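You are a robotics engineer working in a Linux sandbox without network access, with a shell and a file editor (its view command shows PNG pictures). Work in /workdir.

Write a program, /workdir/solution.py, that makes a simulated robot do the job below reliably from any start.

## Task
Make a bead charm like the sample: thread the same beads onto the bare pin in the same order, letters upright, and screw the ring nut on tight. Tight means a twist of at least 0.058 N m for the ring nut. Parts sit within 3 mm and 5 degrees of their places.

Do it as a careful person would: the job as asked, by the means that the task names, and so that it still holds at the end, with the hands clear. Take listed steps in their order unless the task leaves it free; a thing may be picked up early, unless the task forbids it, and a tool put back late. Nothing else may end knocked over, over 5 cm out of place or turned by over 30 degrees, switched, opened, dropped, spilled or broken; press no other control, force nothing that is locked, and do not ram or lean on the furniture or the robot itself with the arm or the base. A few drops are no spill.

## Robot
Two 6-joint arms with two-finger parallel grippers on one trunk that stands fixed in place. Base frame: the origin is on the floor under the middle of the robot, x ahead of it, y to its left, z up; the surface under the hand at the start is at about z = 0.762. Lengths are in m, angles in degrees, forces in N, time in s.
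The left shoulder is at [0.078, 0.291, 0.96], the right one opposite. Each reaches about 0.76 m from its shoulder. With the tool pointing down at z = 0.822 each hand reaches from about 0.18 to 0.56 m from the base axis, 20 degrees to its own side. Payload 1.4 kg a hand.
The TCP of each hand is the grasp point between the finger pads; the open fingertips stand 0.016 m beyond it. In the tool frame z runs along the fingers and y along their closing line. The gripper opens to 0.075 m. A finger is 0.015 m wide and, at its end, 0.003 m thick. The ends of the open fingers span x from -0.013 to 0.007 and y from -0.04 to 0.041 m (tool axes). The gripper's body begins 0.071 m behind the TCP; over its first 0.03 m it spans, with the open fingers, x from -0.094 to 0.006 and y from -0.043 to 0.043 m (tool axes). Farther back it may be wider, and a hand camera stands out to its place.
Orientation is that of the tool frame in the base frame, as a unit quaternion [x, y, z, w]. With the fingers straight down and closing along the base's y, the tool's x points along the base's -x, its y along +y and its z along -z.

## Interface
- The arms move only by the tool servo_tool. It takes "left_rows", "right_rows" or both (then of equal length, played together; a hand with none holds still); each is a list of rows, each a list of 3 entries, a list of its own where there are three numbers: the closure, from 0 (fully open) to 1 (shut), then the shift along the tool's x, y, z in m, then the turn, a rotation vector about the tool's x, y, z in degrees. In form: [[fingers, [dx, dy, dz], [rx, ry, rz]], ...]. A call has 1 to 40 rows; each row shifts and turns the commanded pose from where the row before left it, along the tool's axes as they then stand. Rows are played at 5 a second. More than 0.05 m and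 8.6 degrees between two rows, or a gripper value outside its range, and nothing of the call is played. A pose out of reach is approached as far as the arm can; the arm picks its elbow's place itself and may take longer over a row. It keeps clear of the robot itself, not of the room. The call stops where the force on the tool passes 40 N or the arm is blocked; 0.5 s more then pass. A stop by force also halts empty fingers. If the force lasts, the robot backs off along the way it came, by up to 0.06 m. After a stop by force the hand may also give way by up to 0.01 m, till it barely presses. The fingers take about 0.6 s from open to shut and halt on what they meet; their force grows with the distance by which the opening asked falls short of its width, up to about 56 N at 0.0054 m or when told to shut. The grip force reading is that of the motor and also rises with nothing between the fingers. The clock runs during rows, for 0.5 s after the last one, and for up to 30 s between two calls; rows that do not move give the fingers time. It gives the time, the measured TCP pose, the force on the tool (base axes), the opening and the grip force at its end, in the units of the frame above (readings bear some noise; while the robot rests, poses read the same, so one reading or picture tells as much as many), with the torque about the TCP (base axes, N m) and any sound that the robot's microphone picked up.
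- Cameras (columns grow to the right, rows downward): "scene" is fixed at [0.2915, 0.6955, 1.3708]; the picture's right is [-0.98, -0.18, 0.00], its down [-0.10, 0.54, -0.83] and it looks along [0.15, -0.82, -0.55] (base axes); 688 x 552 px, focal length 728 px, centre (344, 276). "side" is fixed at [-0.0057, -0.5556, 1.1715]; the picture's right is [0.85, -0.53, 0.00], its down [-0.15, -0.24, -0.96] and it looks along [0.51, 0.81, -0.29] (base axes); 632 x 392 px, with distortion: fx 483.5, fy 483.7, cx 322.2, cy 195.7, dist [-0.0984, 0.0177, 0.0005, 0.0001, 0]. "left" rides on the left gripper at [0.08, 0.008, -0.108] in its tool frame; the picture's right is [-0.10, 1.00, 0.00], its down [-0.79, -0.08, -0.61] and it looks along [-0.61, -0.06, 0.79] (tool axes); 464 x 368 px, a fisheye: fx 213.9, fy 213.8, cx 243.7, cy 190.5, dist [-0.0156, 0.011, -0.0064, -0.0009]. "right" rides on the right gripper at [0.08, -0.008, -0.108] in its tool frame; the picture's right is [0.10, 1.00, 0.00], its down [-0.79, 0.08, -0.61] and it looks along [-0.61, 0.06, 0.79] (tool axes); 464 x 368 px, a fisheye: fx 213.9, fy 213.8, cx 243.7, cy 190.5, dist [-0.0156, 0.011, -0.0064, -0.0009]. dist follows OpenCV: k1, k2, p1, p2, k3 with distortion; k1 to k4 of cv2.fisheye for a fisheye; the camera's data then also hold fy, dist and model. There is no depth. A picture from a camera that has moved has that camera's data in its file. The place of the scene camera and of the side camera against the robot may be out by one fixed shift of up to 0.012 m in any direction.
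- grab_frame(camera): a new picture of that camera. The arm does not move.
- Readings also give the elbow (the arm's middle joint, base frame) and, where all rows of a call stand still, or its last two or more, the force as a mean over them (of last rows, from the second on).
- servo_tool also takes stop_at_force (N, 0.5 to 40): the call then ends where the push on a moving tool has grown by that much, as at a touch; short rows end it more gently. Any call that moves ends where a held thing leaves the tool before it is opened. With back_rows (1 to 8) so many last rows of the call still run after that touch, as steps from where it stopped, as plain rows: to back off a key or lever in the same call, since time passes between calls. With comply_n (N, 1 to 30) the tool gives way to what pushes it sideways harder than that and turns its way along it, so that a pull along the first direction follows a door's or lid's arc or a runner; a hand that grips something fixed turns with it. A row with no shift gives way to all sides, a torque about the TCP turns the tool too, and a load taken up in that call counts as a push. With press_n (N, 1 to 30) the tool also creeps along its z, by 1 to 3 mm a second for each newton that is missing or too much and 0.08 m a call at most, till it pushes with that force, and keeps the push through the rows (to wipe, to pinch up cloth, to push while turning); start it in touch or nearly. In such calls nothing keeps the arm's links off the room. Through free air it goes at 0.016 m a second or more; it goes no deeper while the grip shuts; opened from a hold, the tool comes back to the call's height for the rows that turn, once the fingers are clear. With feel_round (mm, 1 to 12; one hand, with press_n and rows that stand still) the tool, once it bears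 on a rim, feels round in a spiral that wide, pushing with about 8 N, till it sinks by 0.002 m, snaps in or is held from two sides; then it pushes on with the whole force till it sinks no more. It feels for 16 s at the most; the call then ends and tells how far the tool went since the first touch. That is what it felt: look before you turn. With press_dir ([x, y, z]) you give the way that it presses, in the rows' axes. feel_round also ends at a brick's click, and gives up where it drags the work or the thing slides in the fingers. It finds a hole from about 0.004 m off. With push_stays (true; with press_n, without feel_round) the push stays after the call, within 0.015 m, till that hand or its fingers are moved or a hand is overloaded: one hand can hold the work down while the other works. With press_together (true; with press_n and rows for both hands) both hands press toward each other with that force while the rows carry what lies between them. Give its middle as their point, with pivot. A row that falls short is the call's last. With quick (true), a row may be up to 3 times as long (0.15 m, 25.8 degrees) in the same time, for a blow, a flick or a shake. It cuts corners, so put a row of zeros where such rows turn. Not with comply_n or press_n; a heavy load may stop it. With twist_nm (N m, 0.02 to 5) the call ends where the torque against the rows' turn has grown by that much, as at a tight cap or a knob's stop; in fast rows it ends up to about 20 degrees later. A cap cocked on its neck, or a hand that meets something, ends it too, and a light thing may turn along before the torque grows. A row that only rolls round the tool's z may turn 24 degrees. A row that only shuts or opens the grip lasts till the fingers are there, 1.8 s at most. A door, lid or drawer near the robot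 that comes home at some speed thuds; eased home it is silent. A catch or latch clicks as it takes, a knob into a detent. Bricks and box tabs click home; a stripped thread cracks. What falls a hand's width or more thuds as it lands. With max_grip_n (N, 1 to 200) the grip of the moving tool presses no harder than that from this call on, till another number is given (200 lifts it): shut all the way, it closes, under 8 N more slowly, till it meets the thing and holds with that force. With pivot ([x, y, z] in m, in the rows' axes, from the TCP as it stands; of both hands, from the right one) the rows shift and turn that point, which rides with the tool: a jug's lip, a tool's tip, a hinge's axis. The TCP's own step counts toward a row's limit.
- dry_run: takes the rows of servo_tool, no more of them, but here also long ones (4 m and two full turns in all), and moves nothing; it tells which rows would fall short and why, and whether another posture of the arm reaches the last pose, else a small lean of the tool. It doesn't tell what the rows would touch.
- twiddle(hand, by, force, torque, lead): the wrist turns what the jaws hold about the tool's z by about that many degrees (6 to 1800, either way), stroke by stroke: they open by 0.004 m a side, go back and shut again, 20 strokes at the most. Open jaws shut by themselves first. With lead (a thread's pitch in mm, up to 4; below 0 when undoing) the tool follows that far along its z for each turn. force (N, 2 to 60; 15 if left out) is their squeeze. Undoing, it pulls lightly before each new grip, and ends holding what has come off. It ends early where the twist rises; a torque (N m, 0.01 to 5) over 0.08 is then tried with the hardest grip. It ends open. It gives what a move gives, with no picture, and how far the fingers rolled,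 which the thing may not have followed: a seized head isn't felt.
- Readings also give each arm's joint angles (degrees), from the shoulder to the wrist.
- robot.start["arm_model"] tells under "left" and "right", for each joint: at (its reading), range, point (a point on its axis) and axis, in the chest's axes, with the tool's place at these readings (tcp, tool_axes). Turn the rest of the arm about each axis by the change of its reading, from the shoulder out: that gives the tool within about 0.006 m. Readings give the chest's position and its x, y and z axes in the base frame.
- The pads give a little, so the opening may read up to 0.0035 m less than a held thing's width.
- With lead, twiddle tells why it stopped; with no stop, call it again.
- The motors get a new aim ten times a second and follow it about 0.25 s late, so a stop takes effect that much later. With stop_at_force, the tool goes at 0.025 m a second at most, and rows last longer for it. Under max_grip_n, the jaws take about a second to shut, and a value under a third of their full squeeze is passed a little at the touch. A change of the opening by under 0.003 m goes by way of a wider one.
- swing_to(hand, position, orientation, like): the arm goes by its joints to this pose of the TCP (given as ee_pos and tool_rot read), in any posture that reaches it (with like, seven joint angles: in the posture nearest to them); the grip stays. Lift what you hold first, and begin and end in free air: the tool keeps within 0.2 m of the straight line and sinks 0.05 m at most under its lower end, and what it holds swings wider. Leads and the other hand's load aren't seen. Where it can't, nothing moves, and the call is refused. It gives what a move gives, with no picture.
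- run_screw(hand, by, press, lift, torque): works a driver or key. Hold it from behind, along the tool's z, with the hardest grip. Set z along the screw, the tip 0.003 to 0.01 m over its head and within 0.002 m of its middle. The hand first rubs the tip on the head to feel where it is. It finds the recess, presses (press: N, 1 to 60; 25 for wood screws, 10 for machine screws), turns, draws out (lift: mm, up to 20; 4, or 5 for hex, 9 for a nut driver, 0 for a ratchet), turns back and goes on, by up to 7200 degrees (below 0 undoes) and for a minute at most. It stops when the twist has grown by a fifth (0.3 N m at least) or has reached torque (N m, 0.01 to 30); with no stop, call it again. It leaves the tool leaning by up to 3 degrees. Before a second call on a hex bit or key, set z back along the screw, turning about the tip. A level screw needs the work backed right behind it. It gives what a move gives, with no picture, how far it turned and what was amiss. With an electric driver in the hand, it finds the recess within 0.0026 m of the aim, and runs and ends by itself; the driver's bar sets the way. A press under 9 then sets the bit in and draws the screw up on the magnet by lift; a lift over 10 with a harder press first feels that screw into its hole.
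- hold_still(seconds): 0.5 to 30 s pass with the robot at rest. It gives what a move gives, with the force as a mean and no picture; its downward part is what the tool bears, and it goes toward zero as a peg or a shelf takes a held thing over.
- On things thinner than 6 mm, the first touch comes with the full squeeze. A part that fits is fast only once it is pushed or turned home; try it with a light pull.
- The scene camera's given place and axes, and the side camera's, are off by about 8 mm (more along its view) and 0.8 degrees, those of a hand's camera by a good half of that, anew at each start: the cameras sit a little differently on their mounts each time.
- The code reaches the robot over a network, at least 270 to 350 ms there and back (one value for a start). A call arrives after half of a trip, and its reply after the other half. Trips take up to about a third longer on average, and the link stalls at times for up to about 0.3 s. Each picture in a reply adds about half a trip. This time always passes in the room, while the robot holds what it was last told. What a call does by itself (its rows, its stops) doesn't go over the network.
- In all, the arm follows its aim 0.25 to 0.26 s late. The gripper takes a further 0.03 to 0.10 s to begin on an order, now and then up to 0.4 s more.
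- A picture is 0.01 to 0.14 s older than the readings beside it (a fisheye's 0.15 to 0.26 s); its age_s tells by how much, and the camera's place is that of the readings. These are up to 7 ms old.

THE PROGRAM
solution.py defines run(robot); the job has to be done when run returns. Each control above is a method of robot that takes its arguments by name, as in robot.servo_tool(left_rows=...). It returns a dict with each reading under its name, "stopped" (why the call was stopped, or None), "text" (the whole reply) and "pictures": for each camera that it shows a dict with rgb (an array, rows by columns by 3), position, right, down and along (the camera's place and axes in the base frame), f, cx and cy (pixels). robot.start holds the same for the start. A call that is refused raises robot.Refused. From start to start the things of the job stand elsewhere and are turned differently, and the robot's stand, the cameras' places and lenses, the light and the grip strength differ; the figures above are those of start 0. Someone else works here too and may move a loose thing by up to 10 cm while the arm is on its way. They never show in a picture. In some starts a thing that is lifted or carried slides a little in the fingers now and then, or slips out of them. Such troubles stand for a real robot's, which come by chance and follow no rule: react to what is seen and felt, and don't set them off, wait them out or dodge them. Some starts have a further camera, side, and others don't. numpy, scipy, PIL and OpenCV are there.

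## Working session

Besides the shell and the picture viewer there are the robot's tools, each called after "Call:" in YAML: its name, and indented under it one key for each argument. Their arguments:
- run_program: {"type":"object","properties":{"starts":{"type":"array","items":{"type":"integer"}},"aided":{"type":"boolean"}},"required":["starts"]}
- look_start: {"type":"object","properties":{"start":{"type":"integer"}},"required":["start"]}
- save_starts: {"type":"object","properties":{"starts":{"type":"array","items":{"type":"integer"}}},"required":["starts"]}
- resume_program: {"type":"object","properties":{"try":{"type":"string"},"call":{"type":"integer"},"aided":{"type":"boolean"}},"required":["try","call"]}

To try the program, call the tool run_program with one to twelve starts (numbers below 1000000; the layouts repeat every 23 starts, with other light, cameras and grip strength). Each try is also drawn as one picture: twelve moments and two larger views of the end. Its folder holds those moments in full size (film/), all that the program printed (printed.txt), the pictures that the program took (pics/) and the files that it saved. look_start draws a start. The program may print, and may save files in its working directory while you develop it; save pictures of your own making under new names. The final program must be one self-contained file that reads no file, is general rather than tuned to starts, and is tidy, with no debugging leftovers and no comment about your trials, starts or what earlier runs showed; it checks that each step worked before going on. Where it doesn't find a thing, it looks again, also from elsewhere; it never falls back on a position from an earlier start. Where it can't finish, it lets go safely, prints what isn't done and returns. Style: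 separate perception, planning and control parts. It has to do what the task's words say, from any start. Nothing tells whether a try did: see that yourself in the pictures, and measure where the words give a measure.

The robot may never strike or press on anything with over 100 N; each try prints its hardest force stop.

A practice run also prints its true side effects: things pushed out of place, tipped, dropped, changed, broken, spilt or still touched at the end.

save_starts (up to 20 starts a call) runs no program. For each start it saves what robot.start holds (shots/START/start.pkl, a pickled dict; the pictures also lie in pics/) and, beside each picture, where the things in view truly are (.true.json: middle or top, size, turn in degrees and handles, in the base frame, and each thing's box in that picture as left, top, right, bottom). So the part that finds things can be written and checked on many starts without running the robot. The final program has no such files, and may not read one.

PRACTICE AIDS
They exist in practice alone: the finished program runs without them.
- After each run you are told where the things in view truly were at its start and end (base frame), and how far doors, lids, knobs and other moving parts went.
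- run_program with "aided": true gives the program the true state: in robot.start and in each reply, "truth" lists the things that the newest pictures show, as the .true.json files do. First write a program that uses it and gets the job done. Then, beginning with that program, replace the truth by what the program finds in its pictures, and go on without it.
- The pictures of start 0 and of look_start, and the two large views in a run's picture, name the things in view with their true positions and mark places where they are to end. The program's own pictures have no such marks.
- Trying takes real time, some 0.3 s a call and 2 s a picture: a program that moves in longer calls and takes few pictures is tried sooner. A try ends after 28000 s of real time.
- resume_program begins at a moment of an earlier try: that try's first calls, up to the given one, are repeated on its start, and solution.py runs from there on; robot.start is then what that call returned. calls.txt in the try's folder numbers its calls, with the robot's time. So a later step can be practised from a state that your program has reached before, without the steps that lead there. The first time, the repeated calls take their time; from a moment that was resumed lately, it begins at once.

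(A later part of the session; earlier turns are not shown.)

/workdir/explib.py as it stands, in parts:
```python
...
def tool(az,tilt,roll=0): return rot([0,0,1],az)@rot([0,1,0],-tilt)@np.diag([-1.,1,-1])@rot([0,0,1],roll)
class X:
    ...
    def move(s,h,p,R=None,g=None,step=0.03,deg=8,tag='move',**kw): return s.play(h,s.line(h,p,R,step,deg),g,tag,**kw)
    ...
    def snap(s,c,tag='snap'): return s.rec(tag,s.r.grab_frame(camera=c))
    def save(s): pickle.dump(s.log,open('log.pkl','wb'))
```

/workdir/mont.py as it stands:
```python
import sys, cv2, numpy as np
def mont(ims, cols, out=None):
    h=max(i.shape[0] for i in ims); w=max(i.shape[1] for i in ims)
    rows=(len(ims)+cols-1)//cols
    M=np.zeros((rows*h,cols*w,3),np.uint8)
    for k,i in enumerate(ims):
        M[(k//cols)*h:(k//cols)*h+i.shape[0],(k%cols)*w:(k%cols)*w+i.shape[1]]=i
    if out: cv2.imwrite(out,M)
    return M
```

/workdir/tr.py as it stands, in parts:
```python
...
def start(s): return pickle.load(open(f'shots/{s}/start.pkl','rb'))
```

```bash
cd /workdir; ls runs/003_start0 runs/003_start0/pics | head -60; head -c 9000 runs/003_start0/printed.txt | cut -c1-220; head -5 runs/003_start0/calls.txt | cut -c1-300
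```

```text
runs/003_start0:
calls.txt
film
film.png
log.pkl
pics
printed.txt
solution.py

runs/003_start0/pics:
000_left.json
000_left.png
000_right.json
000_right.png
000_scene.json
000_scene.png
000_side.json
000_side.png
004_left.json
004_left.png
008_left.json
008_left.png
010_left.json
010_left.png
013_left.json
013_left.png
014_scene.json
014_scene.png
016_left.json
016_left.png
018_left.json
018_left.png
021_left.json
021_left.png
023_left.json
023_left.png
024_scene.json
024_scene.png
025_side.json
025_side.png
063_left.json
063_left.png
066_left.json
066_left.png
move left t 0.9 pos [0.2984 0.1557 1.0224] err mm [0.1 0.3 0. ] deg [-0.  -0.1 -0. ] F [0.3, 0.4, 1.4] T [-0.04, 0.02, 0.03] op 0.075 0.1 
t: 0.9
left_ee_pos: [0.2984, 0.1557, 1.0224]
left_tool_rot: [0.003, 1.0, 0.004, 0.006]
left_contact_force: [0.3, 0.4, 1.4]
left_mean force: [-0.14, -0.25, -0.04]
left_torque: [-0.04, 0.02, 0.03]
left_opening: 0.075
left_grasp_force: 0.1
left_joint angles: [27.4, 10.3, 0.0, 83.6, 85.7, 90.6, 27.2]
left_elbow: [0.1184, 0.2672, 1.2191]
right_ee_pos: [0.2614, -0.0781, 1.0233]
right_tool_rot: [-0.002, 1.0, 0.009, 0.002]
right_contact_force: [0.5, -0.4, -1.6]
right_mean force: [-0.19, -0.06, -0.21]
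right_torque: [-0.02, 0.01, 0.02]
right_opening: 0.0748
right_grasp_force: 0.1
right_joint angles: [41.8, 13.0, 0.0, 80.1, 86.1, 89.4, 41.7]
right_elbow: [0.1173, -0.2482, 1.2187]
left joints allow a turn about the tool's z of: [150.0, -90.0]
chest position: [0.0, 0.0001, 0.96]
chest axes: [[1.0, 0.0, 0.0], [0.0, 1.0, 0.0], [0.0, 0.0, 1.0]]
['stopped', 'text', 't', 'left_ee_pos', 'left_tool_rot', 'left_contact_force', 'left_mean force', 'left_torque', 'left_opening', 'left_grasp_force', 'left_joint angles', 'left_elbow', 'right_ee_pos', 'right_tool_rot', 'r
move left t 2.0 pos [0.2984 0.1557 1.0224] err mm [0.1 0.3 0. ] deg [-0.  -0.1 -0. ] F [-0.7, 0.3, -1.0] T [0.04, 0.02, -0.03] op 0.075 0.0 
move left t 3.0 pos [0.2984 0.1557 1.0224] err mm [0.1 0.3 0. ] deg [-0.  -0.1 -0. ] F [-0.3, 0.0, -1.0] T [-0.01, -0.01, 0.0] op 0.075 0.0 
taken
['stopped', 'text', 'taken', 'truth', 'pictures'] 4.170830249786377
move right t 6.0 pos [ 0.2786 -0.3022  0.9998] err mm [-1.4 -2.2 -0.2] deg [-0.6  0.9 -0.3] F [3.3, 0.7, 2.3] T [-0.08, 0.06, -0.04] op 0.0748 0.0 
move left t 7.6 pos [0.3604 0.2005 0.9504] err mm [0.4 0.5 0.4] deg [0.4 0.  0.3] F [-2.6, 0.7, -1.6] T [-0.02, -0.06, 0.09] op 0.075 0.0 
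move left t 9.6 pos [0.3995 0.2221 0.8843] err mm [-0.5  2.1  4.3] deg [-0.1 -0.2 -0.7] F [0.3, -1.6, 2.8] T [0.01, 0.11, -0.02] op 0.075 0.0 
move left t 11.5 pos [0.4088 0.2025 0.8261] err mm [-1.2  2.5 -3.9] deg [-0.1  1.2  0.4] F [3.0, -1.3, 0.2] T [0.01, 0.11, 0.06] op 0.075 0.1 
move left t 14.2 pos [0.364  0.1184 0.8377] err mm [ 4.  -1.6 -2.3] deg [-0.5 -0.2 -0.1] F [2.7, -0.3, -0.9] T [-0.07, -0.02, 0.0] op 0.075 0.0 
move left t 16.3 pos [0.3593 0.1207 0.8418] err mm [-0.7  0.7  1.8] deg [ 0.  -0.8 -0.4] F [-5.9, 3.2, -0.3] T [-0.06, -0.1, -0.02] op 0.075 0.1 
move left t 18.7 pos [0.3602 0.1193 0.9593] err mm [ 0.2 -0.7 -0.7] deg [-0.3  0.8 -0. ] F [3.8, -1.8, 2.8] T [0.08, 0.07, -0.03] op 0.075 0.1 
move left t 21.0 pos [0.4412 0.0678 0.9775] err mm [1.2 0.8 2.5] deg [-0.7 -0.6 -0.1] F [-6.4, 3.7, -2.4] T [-0.07, -0.09, -0.03] op 0.0221 0.0 
step0 1 left t 23.6 pos [0.4417 0.0677 0.9773] err mm [0.7 0.7 2.3] deg [-0.7 -0.6 -0.1] F [-3.0, 2.7, -1.8] T [-0.06, -0.07, -0.01] op 0.0221 0.0 
step0 1 left t 24.7 pos [0.4421 0.0674 0.9772] err mm [0.1 0.4 2.2] deg [-0.6 -0.5 -0.1] F [-3.5, 2.4, -2.4] T [-0.09, -0.03, -0.01] op 0.0221 0.0 
step0 1 left t 25.8 pos [0.4426 0.0678 0.9778] err mm [-0.4  0.8  2.8] deg [-0.8 -0.5 -0.1] F [-4.1, 2.0, -1.5] T [-0.08, -0.07, 0.04] op 0.0221 0.2 
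step0 1 left t 26.9 pos [0.443  0.0674 0.9774] err mm [-1.   0.4  2.4] deg [-0.6 -0.5 -0.1] F [-3.9, 2.3, -1.6] T [-0.08, -0.02, 0.03] op 0.0221 0.1 
step0 1 left t 27.9 pos [0.443  0.0673 0.9768] err mm [-2.   0.3  1.8] deg [-0.6 -0.4 -0. ] F [-4.1, 1.8, -1.5] T [-0.04, -0.04, 0.0] op 0.0221 0.1 
step0 -1 left t 29.0 pos [0.443  0.0672 0.9768] err mm [-1.   0.2  1.8] deg [-0.6 -0.5 -0.1] F [-3.4, 1.3, -1.3] T [-0.08, -0.03, -0.01] op 0.0221 0.1 
step0 -1 left t 30.0 pos [0.443  0.0662 0.9768] err mm [ 0.  -0.8  1.8] deg [-0.6 -0.5 -0.1] F [-1.7, 1.4, -0.7] T [-0.04, -0.02, -0.04] op 0.0221 0.2 
step0 -1 left t 31.1 pos [0.4431 0.0666 0.977 ] err mm [ 1.1 -0.4  2. ] deg [-0.6 -0.5 -0.1] F [1.6, -1.1, 0.4] T [-0.06, -0.07, 0.0] op 0.0221 0.1 
step0 -1 left t 32.1 pos [0.4428 0.0661 0.9768] err mm [ 1.8 -0.9  1.8] deg [-0.6 -0.5 -0.1] F [0.0, 0.5, 0.4] T [-0.05, -0.01, -0.05] op 0.0221 0.0 
step0 -1 left t 33.2 pos [0.4427 0.0661 0.9767] err mm [ 2.7 -0.9  1.7] deg [-0.6 -0.5 -0.1] F [0.7, 0.0, -0.6] T [-0.05, -0.03, -0.04] op 0.0221 0.0 
step1 1 left t 34.2 pos [0.4428 0.0662 0.9767] err mm [ 2.8 -1.8  1.7] deg [-0.6 -0.5 -0.1] F [0.6, -0.3, 1.3] T [-0.05, 0.01, 0.0] op 0.0221 0.1 
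step1 1 left t 35.2 pos [0.4412 0.0671 0.974 ] err mm [ 1.2 -1.9 -1. ] deg [-0.4 -0.1 -0.1] F [0.3, 1.1, -0.6] T [-0.06, -0.04, -0.09] op 0.0221 0.2 
step1 1 left t 36.3 pos [0.4414 0.0676 0.9739] err mm [ 1.4 -2.4 -1.1] deg [-0.4 -0.1 -0.1] F [1.6, -1.1, 0.3] T [-0.02, 0.01, -0.02] op 0.0221 0.1 
step1 1 left t 37.4 pos [0.4419 0.0684 0.9737] err mm [ 1.9 -2.6 -1.3] deg [-0.4 -0.1 -0. ] F [3.1, -0.8, 1.0] T [-0.02, 0.05, 0.02] op 0.0221 0.1 
step1 1 left t 38.4 pos [0.4423 0.0691 0.9741] err mm [ 2.3 -2.9 -0.9] deg [-0.4 -0.1  0.1] F [2.0, -1.5, -0.1] T [-0.02, -0.04, 0.08] op 0.0221 0.1 
step1 -1 left t 39.4 pos [0.4421 0.0687 0.9739] err mm [ 2.1 -2.3 -1.1] deg [-0.4 -0.1  0.1] F [1.7, -0.6, 1.1] T [-0.06, 0.03, -0.02] op 0.0221 0.0 
step1 -1 left t 40.5 pos [0.4416 0.0682 0.9738] err mm [ 1.6 -1.8 -1.2] deg [-0.4 -0.1 -0. ] F [1.3, -0.4, 0.6] T [-0.08, 0.01, 0.02] op 0.0221 0.0 
step1 -1 left t 41.6 pos [0.4414 0.0678 0.9739] err mm [ 1.4 -1.2 -1.1] deg [-0.4 -0.1 -0. ] F [0.7, -0.2, 0.4] T [-0.05, -0.02, -0.03] op 0.0221 0.1 
step1 -1 left t 42.6 pos [0.4409 0.0672 0.9739] err mm [ 0.9 -0.8 -1.1] deg [-0.4 -0.1 -0.1] F [0.1, 0.7, -1.2] T [-0.05, -0.02, -0.03] op 0.0221 0.0 
step1 -1 left t 43.7 pos [0.4407 0.0667 0.974 ] err mm [ 0.7 -0.3 -1. ] deg [-0.5 -0.1 -0.3] F [-0.7, 0.9, -0.8] T [-0.03, -0.03, -0.02] op 0.0221 0.0 
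step2 1 left t 44.8 pos [0.4405 0.0662 0.9738] err mm [ 0.5 -0.8 -2.2] deg [-0.5 -0.1 -0.3] F [-1.3, 2.1, -1.7] T [-0.06, 0.01, -0.06] op 0.0221 0.1 
step2 1 left t 45.9 pos [0.44   0.0658 0.9742] err mm [ 0.  -1.2 -2.8] deg [-0.4  0.  -0.4] F [-2.1, 2.3, -1.7] T [-0.08, -0.07, -0.03] op 0.0221 0.1 
step2 1 left t 46.9 pos [0.44   0.0659 0.9753] err mm [ 0.  -1.1 -2.7] deg [-0.4  0.  -0.4] F [-2.1, 1.4, -2.2] T [-0.06, -0.05, -0.06] op 0.0221 0.1 
step2 1 left t 48.0 pos [0.4398 0.0659 0.9763] err mm [-0.2 -1.1 -2.7] deg [-0.4  0.  -0.4] F [-0.7, 1.4, -1.6] T [-0.06, -0.04, -0.03] op 0.0221 0.0 
step2 1 left t 49.1 pos [0.4401 0.0659 0.9775] err mm [ 0.1 -1.1 -2.5] deg [-0.4  0.  -0.4] F [-1.8, 2.1, -2.7] T [-0.05, -0.09, -0.07] op 0.0221 0.1 
step2 -1 left t 50.2 pos [0.4402 0.0658 0.9774] err mm [ 0.2 -1.2 -1.6] deg [-0.5 -0.1 -0.3] F [-0.1, 1.0, -1.0] T [-0.05, 0.0, -0.07] op 0.0221 0.0 
step2 -1 left t 51.2 pos [0.4403 0.0659 0.9774] err mm [ 0.3 -1.1 -0.6] deg [-0.5 -0.1 -0.3] F [1.6, -1.1, 1.0] T [0.0, 0.0, -0.03] op 0.0221 0.0 
step2 -1 left t 52.2 pos [0.4402 0.066  0.9774] err mm [ 0.2 -1.   0.4] deg [-0.5 -0.1 -0.3] F [0.4, -0.4, -0.1] T [-0.05, 0.02, -0.02] op 0.0221 0.1 
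step2 -1 left t 53.3 pos [0.4402 0.066  0.9772] err mm [ 0.2 -1.   1.2] deg [-0.4  0.  -0.4] F [0.7, -0.4, 1.4] T [0.0, 0.06, -0.02] op 0.0221 0.0 
step2 -1 left t 54.4 pos [0.4402 0.0661 0.9772] err mm [ 0.2 -0.9  2.2] deg [-0.4  0.  -0.4] F [0.9, -1.6, 1.7] T [0.03, 0.02, -0.03] op 0.0221 0.1 
move left t 56.1 pos [0.4397 0.0668 0.9759] err mm [-0.3 -0.2  0.9] deg [-0.3 -0.6  0.4] F [-4.6, 1.3, -2.7] T [0.01, -0.1, 0.08] op 0.0 42.9 
move left t 59.1 pos [0.4401 0.0672 0.9768] err mm [0.1 0.2 1.8] deg [-0.8 -0.3 -0.1] F [-5.9, 4.5, -2.8] T [-0.06, -0.05, -0.09] op 0.075 0.0 
74.95618104934692
1 0.9 s servo_tool
2 2.0 s servo_tool
3 3.0 s servo_tool
4 3.4 s grab_frame
5 6.0 s servo_tool
```

```bash
cd /workdir; python3 -c "
from mont import *
import glob
fs=sorted(glob.glob('runs/003_start0/pics/*left.png'))[2:]
mont([cv2.resize(cv2.imread(f),None,fx=1.4,fy=1.4,interpolation=cv2.INTER_CUBIC) for f in fs],3,'v/h.png')
mont([cv2.resize(cv2.imread('runs/003_start0/pics/'+f),None,fx=1.4,fy=1.4,interpolation=cv2.INTER_CUBIC) for f in ['014_scene.png','024_scene.png']],2,'v/z.png')
"
```

```text
(no output)
```

View /workdir/v/h.png

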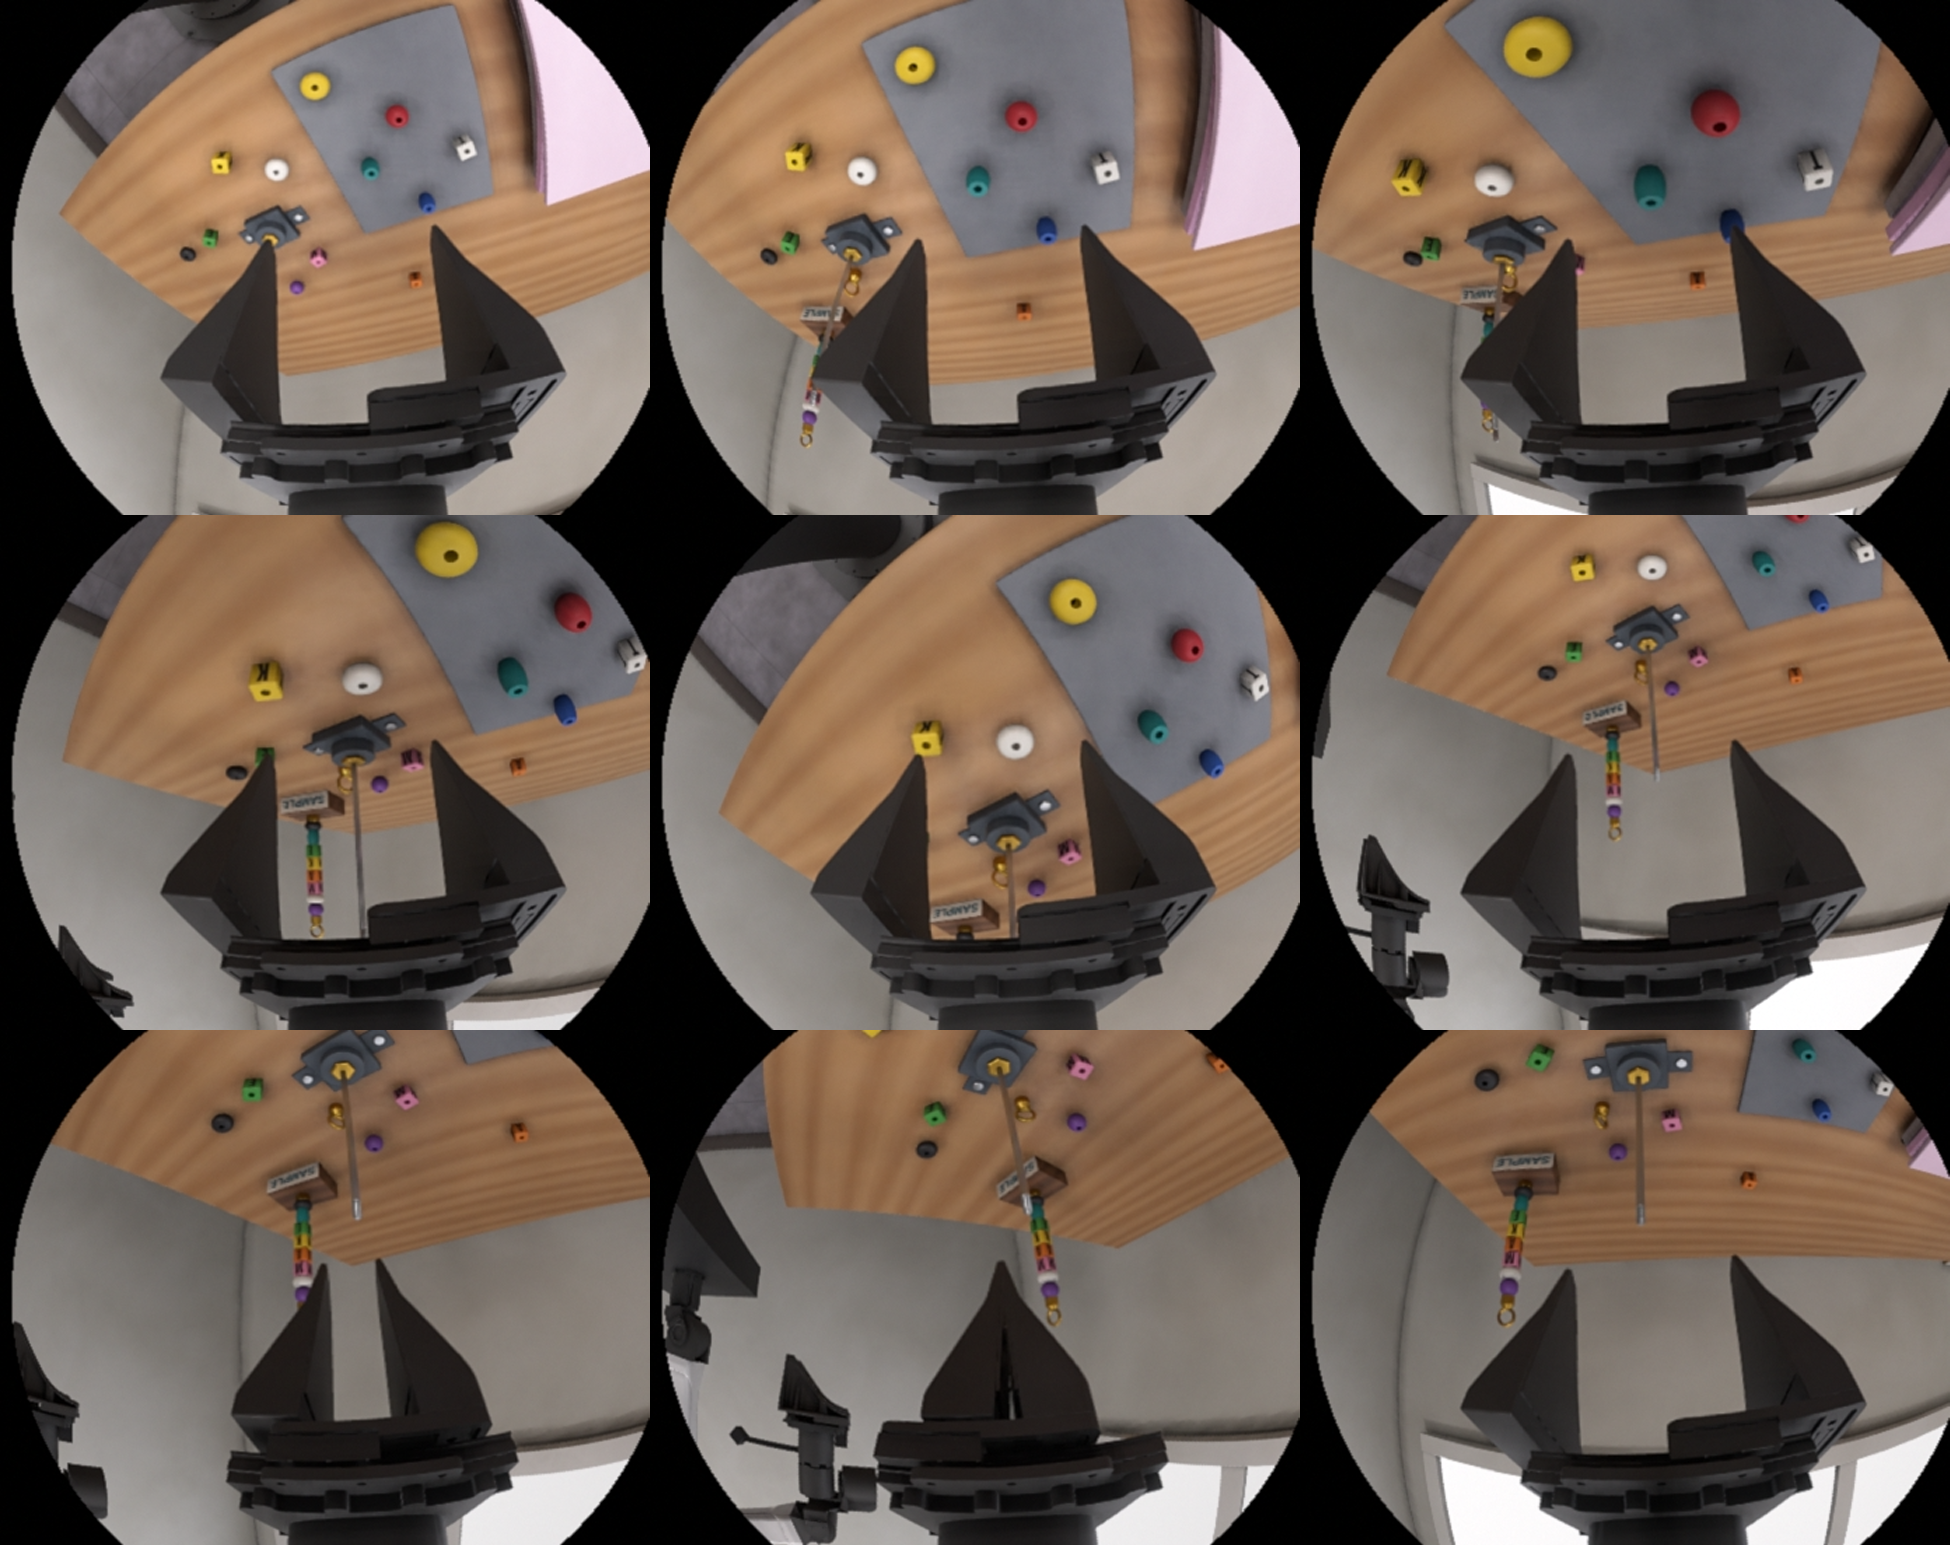

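View /workdir/v/z.png

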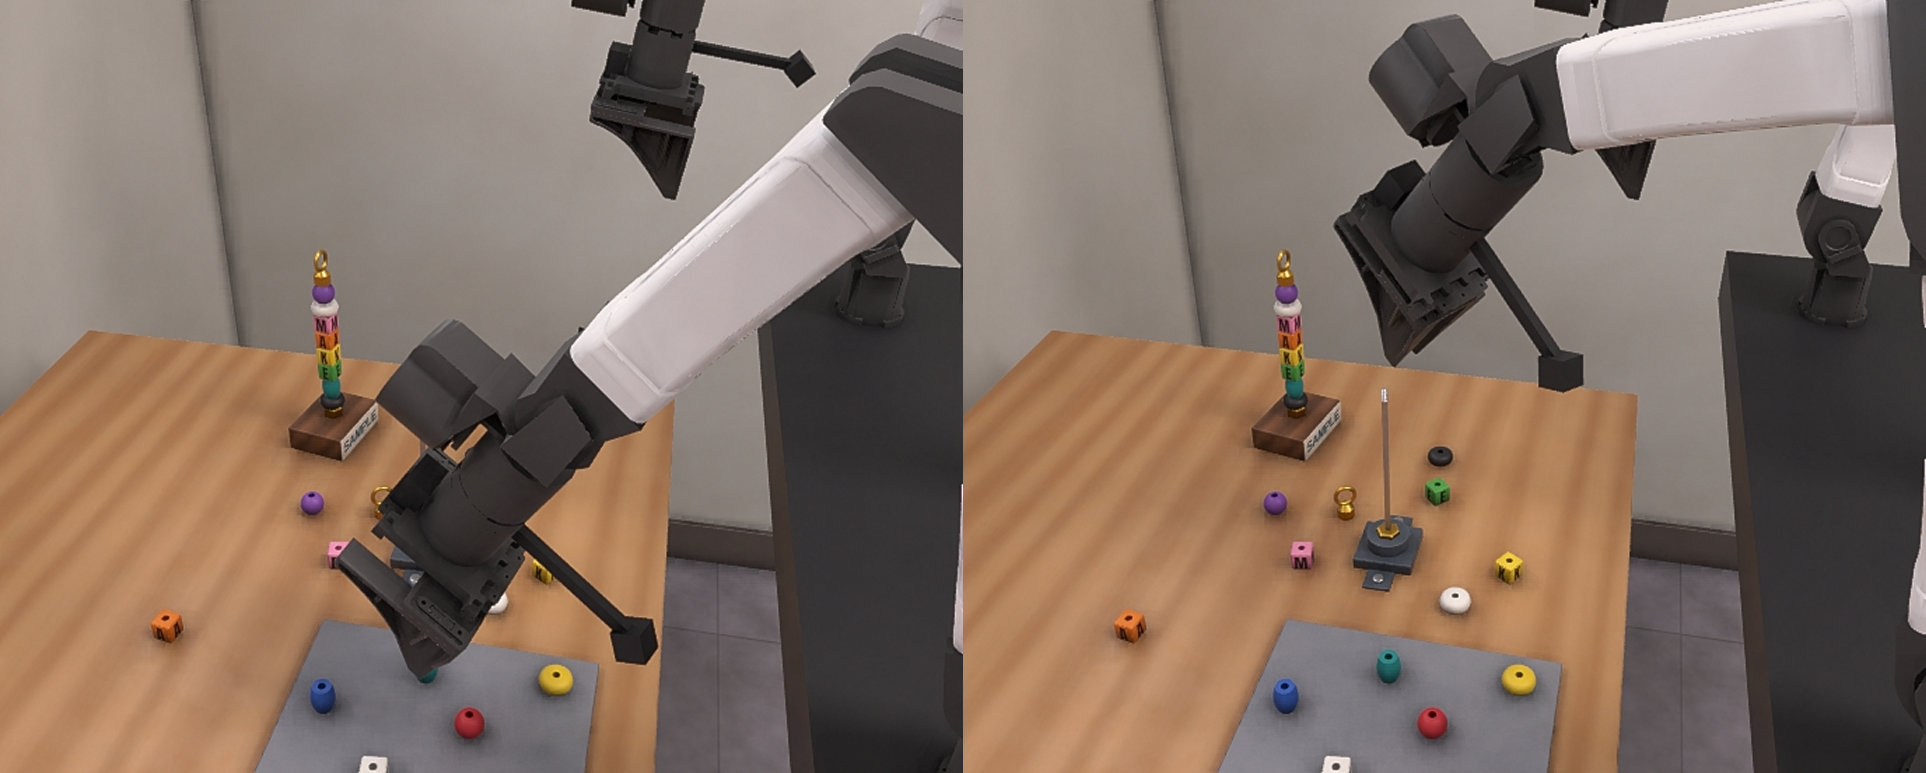

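```bash
cd /workdir; cat > an1.py <<'E'
import pickle,sys,cv2,numpy as np
from scipy.optimize import least_squares
from scipy.spatial.transform import Rotation as Ro
from mont import mont
np.set_printoptions(precision=2,suppress=True,linewidth=160)
def proj(pic,X,C=None,R=None):
    C=pic['position'] if C is None else C; R=np.array([pic['right'],pic['down'],pic['along']]).T if R is None else R
    v=(np.atleast_2d(X)-C)@R; r=np.hypot(v[:,0],v[:,1]); 
    if pic.get('model')=='fisheye':
        th=np.arctan2(r,v[:,2]);k=pic['dist'];t2=th*th; s=th*(1+t2*(k[0]+t2*(k[1]+t2*(k[2]+t2*k[3]))))/np.maximum(r,1e-9)
    else:
        s=1/v[:,2]
        if 'dist' in pic: r2=(r*s)**2; s=s*(1+pic['dist'][0]*r2+pic['dist'][1]*r2*r2)
    return np.c_[pic['cx']+pic['f']*s*v[:,0],pic['cy']+pic.get('fy',pic['f'])*s*v[:,1]]
if __name__=='__main__':
    log=pickle.load(open(sys.argv[1]+'/log.pkl','rb')); ims=[]
    for tag,r,cmd in log:
        if 'left_ee_pos' in r: last=r
        for c,pic in r['pictures'].items():
            if c not in('left','right'): continue
            T=r['truth']; T=T if isinstance(T,list) else T
            print(type(T),len(T), T[0] if not ims else '')
            im=cv2.resize(pic['rgb'][:,:,::-1],None,fx=2,fy=2,interpolation=cv2.INTER_CUBIC)
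            for t in T:
                u=proj(pic,np.array([*t['centre'][:2],t['foot_top_z'][1]]))[0]
                cv2.circle(im,(int(u[0]*2+.5),int(u[1]*2+.5)),3,(255,255,0),-1)
            p=np.array(last[c+'_ee_pos']);R=Ro.from_quat(last[c+'_tool_rot']).as_matrix()
            for y in [-1,1]:
                u=proj(pic,p+R@[0,y*last[c+'_opening']/2,0.016])[0]; cv2.circle(im,(int(u[0]*2+.5),int(u[1]*2+.5)),3,(0,255,0),-1)
            print((pic['position']-p)@R*1000,(np.array([pic['right'],pic['down'],pic['along']])@R).ravel()*1000)
            ims.append(im)
    mont(ims[2:8:1][1::2]+ims[8:9],2,'v/h.png')
E
python3 an1.py runs/003_start0
```

```text
<class 'list'> 16 {'name': 'black disc bead', 'centre': [0.441, -0.086, 0.768], 'size': [0.026, 0.025, 0.012], 'yaw': 158.0, 'tilt': 0, 'foot_top_z': [0.762, 0.774]}
[  81.05    7.87 -108.12] [ -94.77  995.51    1.53 -787.57  -73.97 -611.73 -608.9   -59.12  791.  ]
<class 'list'> 16 
[  80.8     7.72 -108.16] [ -93.58  995.68    0.17 -788.    -73.89 -611.25 -608.47  -57.43  791.42]
<class 'list'> 16 
[  80.71    7.35 -108.32] [ -96.04  995.4    -0.5  -788.31  -76.34 -610.55 -607.73  -58.2   791.99]
<class 'list'> 16 
[  81.56    7.14 -108.2 ] [ -95.28  995.45   -0.63 -787.93  -75.81 -611.15 -608.45  -57.71  791.52]
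<class 'list'> 16 
[  80.9     7.   -108.43] [ -96.39  995.37   -0.05 -787.55  -76.32 -611.5  -608.63  -58.74  791.28]
<class 'list'> 16 
[  80.68    7.44 -107.66] [ -94.15  995.62    2.07 -786.23  -73.1  -613.62 -610.72  -59.34  789.55]
<class 'list'> 16 
[  80.71    7.16 -108.21] [ -98.16  995.16   -3.05 -787.13  -79.43 -611.67 -609.02  -57.67  791.08]
<class 'list'> 16 
[  80.44    7.34 -108.12] [ -95.26  995.51    0.34 -787.67  -75.15 -611.51 -608.75  -58.5   791.27]
<class 'list'> 16 
[  79.73    6.74 -108.3 ] [ -95.84  995.41   -1.16 -787.16  -76.46 -611.9  -609.28  -57.65  790.95]
<class 'list'> 16 
[  80.68    7.91 -108.66] [ -97.77  995.2     0.1  -786.68  -77.25 -612.58 -609.58  -59.99  790.46]
```

View /workdir/v/h.png

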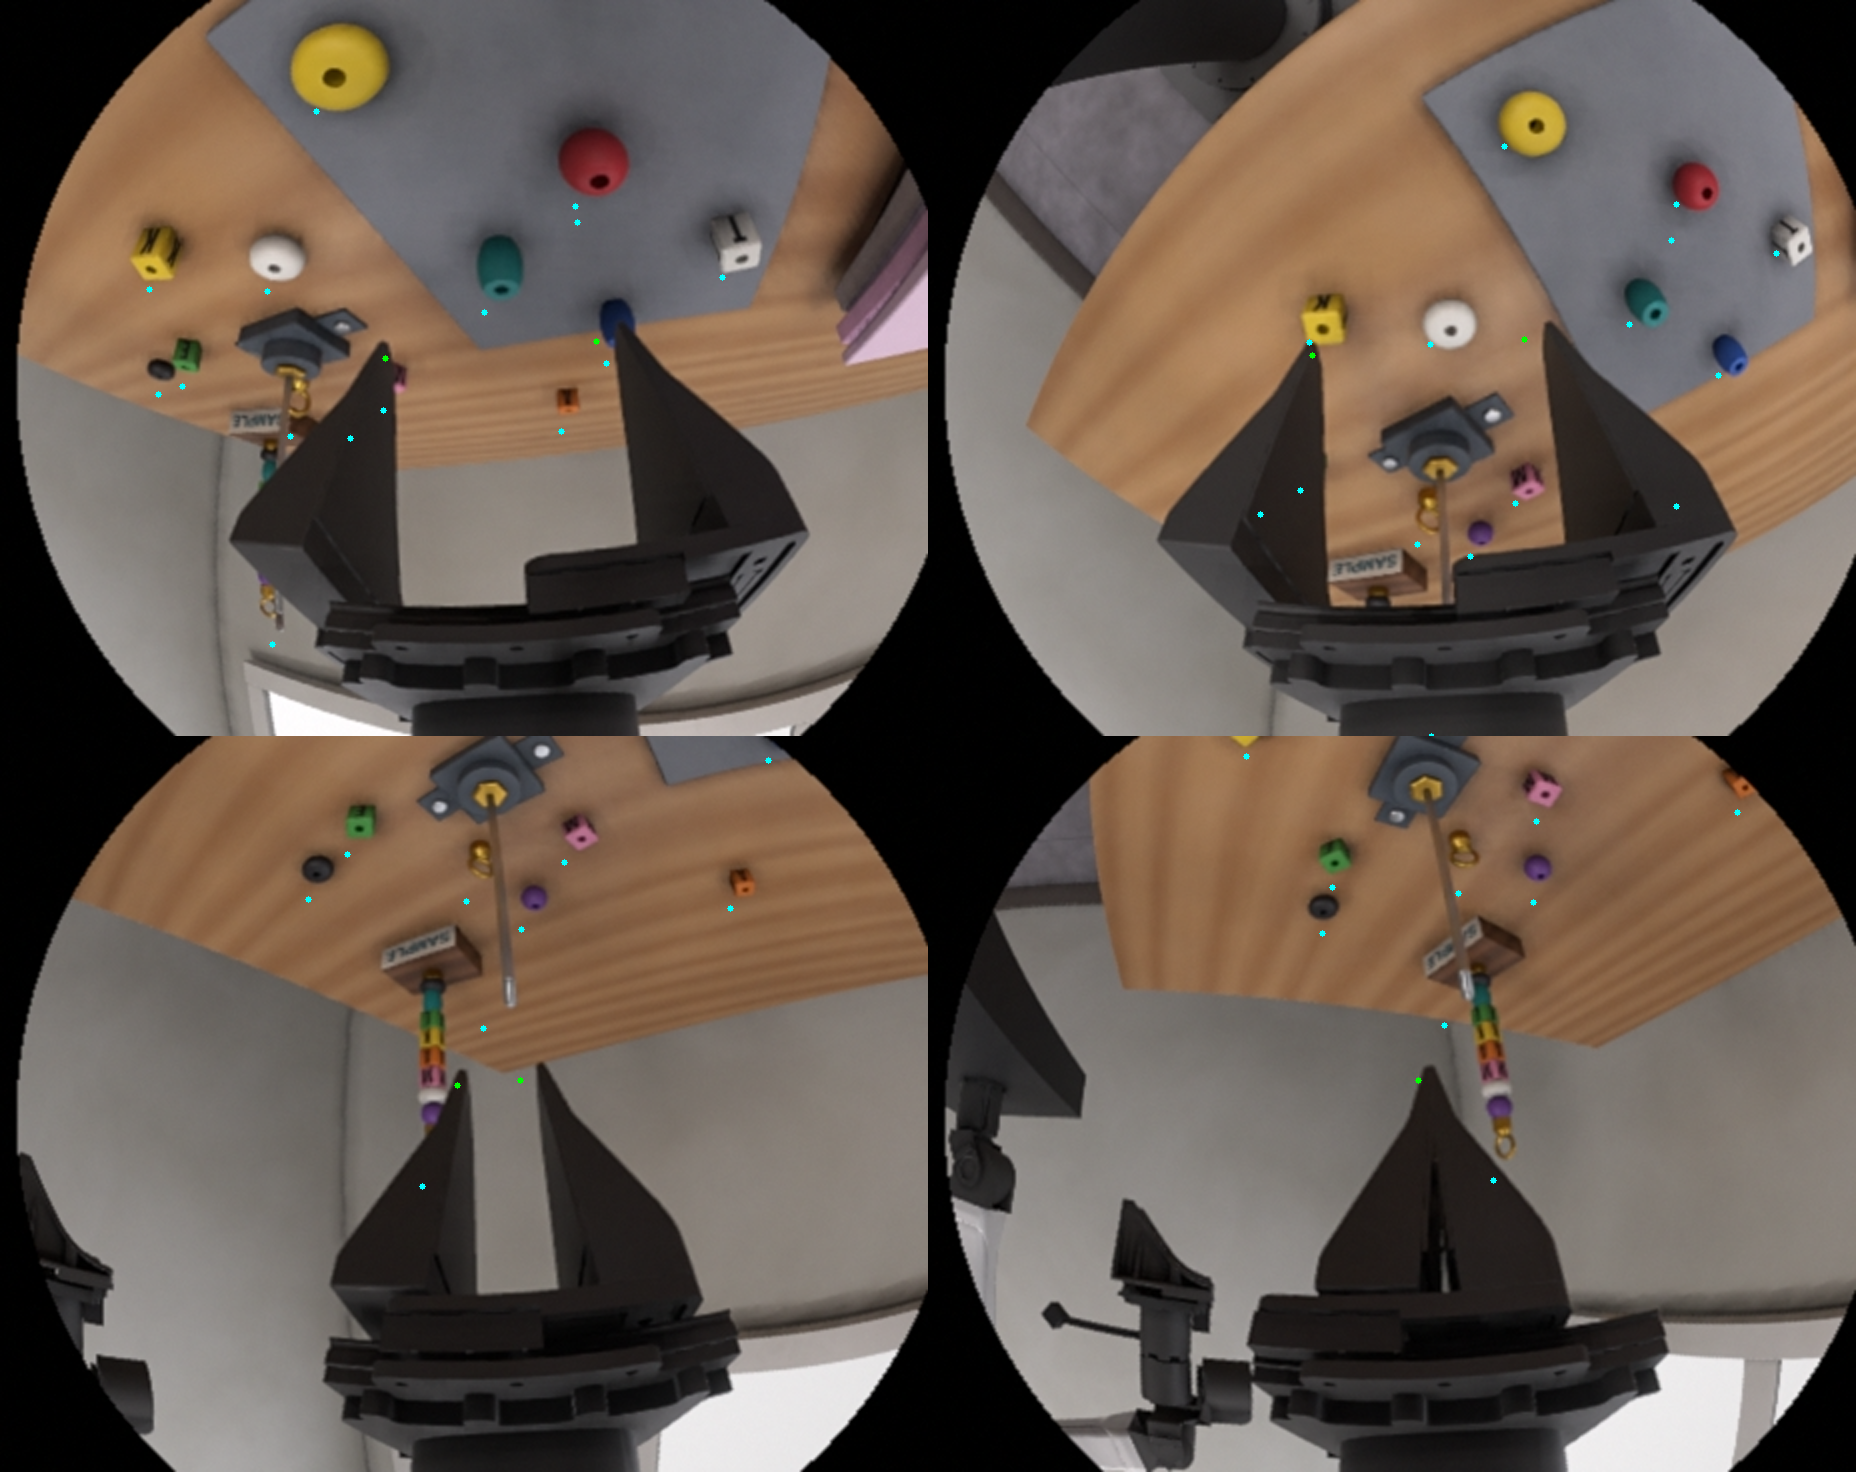

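```bash
cd /workdir; cat > e2.py <<'E'
def run(robot):
    x=X(robot); T={t['name']:np.array(t['centre']) for t in robot.start['truth']}
    def close(h,p,az,tilt,dist,elev,tag,g=0):
        R=tool(az,tilt); u=np.array([np.cos(np.radians(az)),np.sin(np.radians(az)),0])
        C=p-u*dist*np.cos(np.radians(elev))+[0,0,dist*np.sin(np.radians(elev))]
        P=C-R@[0.08,0.008 if h=='left' else -0.008,-0.108]
        up(h); x.move(h,[P[0],P[1],max(P[2],1.0)],R,g=g,show=False); x.move(h,P,R); x.snap(h,tag)
    def up(h):
        p,R=x.cmd[h]
        if p[2]<0.99: x.move(h,[p[0],p[1],1.0],show=False)
    try:
        x.move('right',[0.36,-0.297,0.95],tool(0,20))
        x.move('right',[0.36,-0.297,1.0],tool(0,30))
        x.move('left',[0.33,0.3,1.02],tool(0,30))
        close('right',T['ring nut'],10,40,0.055,35,'nut')
        close('right',T['ring nut'],-25,42,0.06,30,'nut')
        close('right',T['teal barrel bead'],-5,42,0.07,45,'teal')
        close('right',T['sample charm']+[0,0,0.08],25,75,0.06,25,'sample')
        x.snap('scene')
        x.move('right',x.cmd['right'][0]+[-0.1,-0.05,0.02]); x.snap('right','sample2')
        close('right',T['charm pin']+[0,0,0.075],40,70,0.05,25,'tip')
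        x.move('right',[0.36,-0.2,1.03],tool(20,45))
        close('left',T['white disc bead'],-5,40,0.055,45,'white')
        close('left',T['purple round bead'],-5,45,0.055,40,'purple')
        close('left',T['orange letter bead'],-10,35,0.06,55,'orange')
        up('left')
        # finger views
        x.move('left',[0.42,0.06,1.05],tool(-10,50),g=0.75)
        x.move('right',[0.41,-0.04,1.07],tool(70,55),g=0); x.snap('right','finger'); x.snap('left','finger')
        x.move('right',[0.42,-0.0,1.07],tool(80,55),g=0); x.snap('right','finger'); x.snap('left','finger'); x.snap('scene')
        x.move('left',[0.42,0.08,1.05],tool(-10,50,-40),g=0.75); x.snap('right','finger')
        x.move('right',[0.3,-0.3,1.0],tool(10,30))
        rng=np.random.default_rng(0)
        for h,sg in [('left',1),('right',-1)]:
            x.move(h,[0.3,0.3*sg,1.0],tool(0,30),g=0)
            V={'left':[(0.33,0.2,0.9,-10,0,0),(0.45,0.25,0.86,0,20,0),(0.52,0.2,0.84,-20,35,0),(0.36,0.2,0.82,-50,30,0),(0.36,0.2,0.85,40,15,0),(0.32,0.14,0.85,-30,10,30),(0.34,0.1,0.98,-30,20,-30),(0.41,0.055,0.98,-80,35,0),(0.41,0.055,0.98,-35,35,0),(0.41,0.055,0.98,20,35,0),(0.45,0.1,1.0,-30,30,0)],
               'right':[(0.33,-0.1,0.9,20,0,0),(0.33,-0.08,0.84,40,20,0),(0.32,-0.06,0.85,70,30,0),(0.33,-0.05,0.85,0,20,0),(0.34,0.0,0.98,30,20,-30),(0.41,0.055,0.98,85,35,0),(0.41,0.055,0.98,45,35,0),(0.41,0.055,0.98,0,40,0),(0.45,0.0,1.0,30,30,0)]}[h]
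            for v in V:
                x.move(h,v[:3],tool(*v[3:])); x.snap(h,'cal')
            x.move(h,[0.3,0.3*sg,1.0],tool(0,30))
    finally: x.save()
E
cat explib.py e2.py > solution.py
```

```text
(no output)
```

Call:
run_program:
  starts: [4]
  aided: true

```text
start 4: the program ran to its end; ended at 141 s after 92 calls; force stops 0; side effects: none; picture: runs/004_start4/film.png
truly, at the start (base frame, m): black disc bead middle [0.244, 0.241, 0.768], turned -154.0 degrees; teal barrel bead middle [0.414, -0.049, 0.773], turned -107.0 degrees; green letter bead middle [0.474, 0.017, 0.771], turned 0.0 degrees; yellow letter bead middle [0.351, 0.083, 0.771], turned -16.0 degrees; orange letter bead middle [0.317, 0.342, 0.771], turned -51.0 degrees; pink letter bead middle [0.337, -0.004, 0.771], turned -170.0 degrees; white disc bead middle [0.434, 0.182, 0.774], turned -144.0 degrees; purple round bead middle [0.603, 0.199, 0.771], turned -102.0 degrees; ring nut middle [0.396, -0.114, 0.779], turned 124.0 degrees; red round bead middle [0.358, 0.23, 0.777], turned -91.0 degrees; yellow disc bead middle [0.303, 0.175, 0.774], turned -90.0 degrees; bead board middle [0.385, 0.23, 0.765], turned -90.0 degrees; white letter bead middle [0.413, 0.285, 0.777], turned -82.0 degrees; blue barrel bead middle [0.468, 0.23, 0.779], turned -99.0 degrees; charm pin middle [0.41, 0.055, 0.855], turned -90.0 degrees; sample charm middle [0.61, -0.051, 0.866], turned -127.0 degrees
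truly, at the end (base frame, m): black disc bead middle [0.244, 0.241, 0.768], turned -154.0 degrees; teal barrel bead middle [0.414, -0.049, 0.773], turned -107.0 degrees; green letter bead middle [0.474, 0.017, 0.771], turned 0.0 degrees; yellow letter bead middle [0.351, 0.083, 0.771], turned -16.0 degrees; orange letter bead middle [0.317, 0.342, 0.771], turned -51.0 degrees; pink letter bead middle [0.337, -0.004, 0.771], turned -170.0 degrees; white disc bead middle [0.434, 0.182, 0.774], turned -144.0 degrees; purple round bead middle [0.603, 0.199, 0.771], turned -102.0 degrees; ring nut middle [0.396, -0.114, 0.779], turned 124.0 degrees; red round bead middle [0.358, 0.23, 0.777], turned -91.0 degrees; yellow disc bead middle [0.303, 0.175, 0.774], turned -90.0 degrees; white letter bead middle [0.413, 0.285, 0.777], turned -82.0 degrees; bead board middle [0.385, 0.23, 0.765], turned -90.0 degrees; blue barrel bead middle [0.468, 0.23, 0.779], turned -99.0 degrees; folder middle [0.345, 0.529, 0.81], turned -88.0 degrees; folder middle [0.345, 0.533, 0.8], turned -93.0 degrees
0.0949 0.9792] err mm [-36.3  -5.1  -0.8] deg [ 0.3  1.5 -0.6] F [0.1, 0.7, -2.8] T [-0.07, -0.01, -0.07] op 0.0749 0.2 
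move left t 101.9 pos [0.374  0.0527 0.9855] err mm [-36.   -2.3   5.5] deg [0.2 0.3 0.3] F [-6.4, 2.1, -3.0] T [-0.02, -0.08, 0.06] op 0.0749 0.1 
move left t 104.4 pos [0.3746 0.053  0.9812] err mm [-35.4  -2.    1.2] deg [ 0.3  1.8 -0.1] F [0.8, 0.3, -0.4] T [0.01, 0.06, -0.05] op 0.0749 0.1 
move left t 107.1 pos [0.3745 0.053  0.9857] err mm [-35.5  -2.    5.7] deg [-0.7  1.  -0.1] F [-3.4, 5.7, -3.2] T [-0.11, 0.0, -0.04] op 0.0749 0.0 
move left t 109.8 pos [0.4141 0.098  1.0002] err mm [-35.9  -2.    0.2] deg [0.6 0.7 0.4] F [-2.8, 0.6, -1.7] T [0.03, -0.05, 0.08] op 0.0749 0.1 
move left t 113.0 pos [0.2689 0.2985 1.0094] err mm [-31.1  -1.5   9.4] deg [0.5 0.2 0.5] F [2.5, -1.4, 1.6] T [0.02, -0.12, 0.0] op 0.0749 0.0 
move right t 114.2 pos [ 0.3017 -0.3004  1.0011] err mm [ 1.7 -0.4  1.1] deg [0.  0.1 0.4] F [0.9, -1.1, 0.5] T [0.01, 0.01, 0.09] op 0.0749 0.1 
move right t 116.6 pos [ 0.3327 -0.1037  0.9027] err mm [ 2.7 -3.7  2.7] deg [-0.3 -1.   0.1] F [-5.9, -5.7, -0.6] T [0.04, -0.16, 0.08] op 0.0749 0.0 
move right t 118.9 pos [ 0.3314 -0.0844  0.838 ] err mm [ 1.4 -4.4 -2. ] deg [-1.1  0.6 -0.8] F [4.9, 3.6, -0.3] T [-0.12, 0.08, -0.12] op 0.0749 0.0 
move right t 121.2 pos [ 0.3193 -0.0622  0.8467] err mm [-0.7 -2.2 -3.3] deg [-0.9  0.6 -0.4] F [2.6, 3.1, -1.2] T [0.04, 0.06, -0.06] op 0.0749 0.0 
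move right t 124.4 pos [ 0.3302 -0.0507  0.8522] err mm [ 0.2 -0.7  2.2] deg [ 0.5 -0.3  0.3] F [-0.5, -2.9, -1.2] T [0.11, 0.01, 0.08] op 0.0749 0.1 
move right t 127.3 pos [ 0.3437 -0.003   0.9823] err mm [ 3.7 -3.   2.3] deg [-0.1 -0.8 -0.8] F [-5.3, -7.1, -2.3] T [0.07, -0.14, -0.14] op 0.0749 0.1 
move right t 129.7 pos [0.4094 0.0539 0.984 ] err mm [-0.6 -1.1  4. ] deg [ 0.2 -0.6 -0.5] F [-7.2, -5.4, -3.4] T [0.0, -0.08, -0.07] op 0.0749 0.0 
move right t 132.3 pos [0.4106 0.0534 0.972 ] err mm [ 0.6 -1.6 -8. ] deg [-1.   1.3  0.6] F [4.3, 4.5, 2.3] T [-0.01, 0.09, 0.1] op 0.0749 0.0 
move right t 134.8 pos [0.4112 0.0537 0.9839] err mm [ 1.2 -1.3  3.9] deg [ 0.6 -0.2  0.3] F [0.9, -0.3, 0.7] T [0.01, 0.07, 0.12] op 0.0749 0.0 
move right t 137.0 pos [0.4517 0.0009 1.0084] err mm [1.7 0.9 8.4] deg [ 0.9 -1.8 -0.6] F [-1.6, -0.3, -0.9] T [0.1, -0.08, -0.05] op 0.0749 0.1 
move right t 140.7 pos [ 0.3036 -0.3019  1.0034] err mm [ 3.6 -1.9  3.4] deg [-0.3 -0.7 -0.2] F [-1.0, -0.7, -1.7] T [-0.02, -0.1, 0.0] op 0.0749 0.1
```

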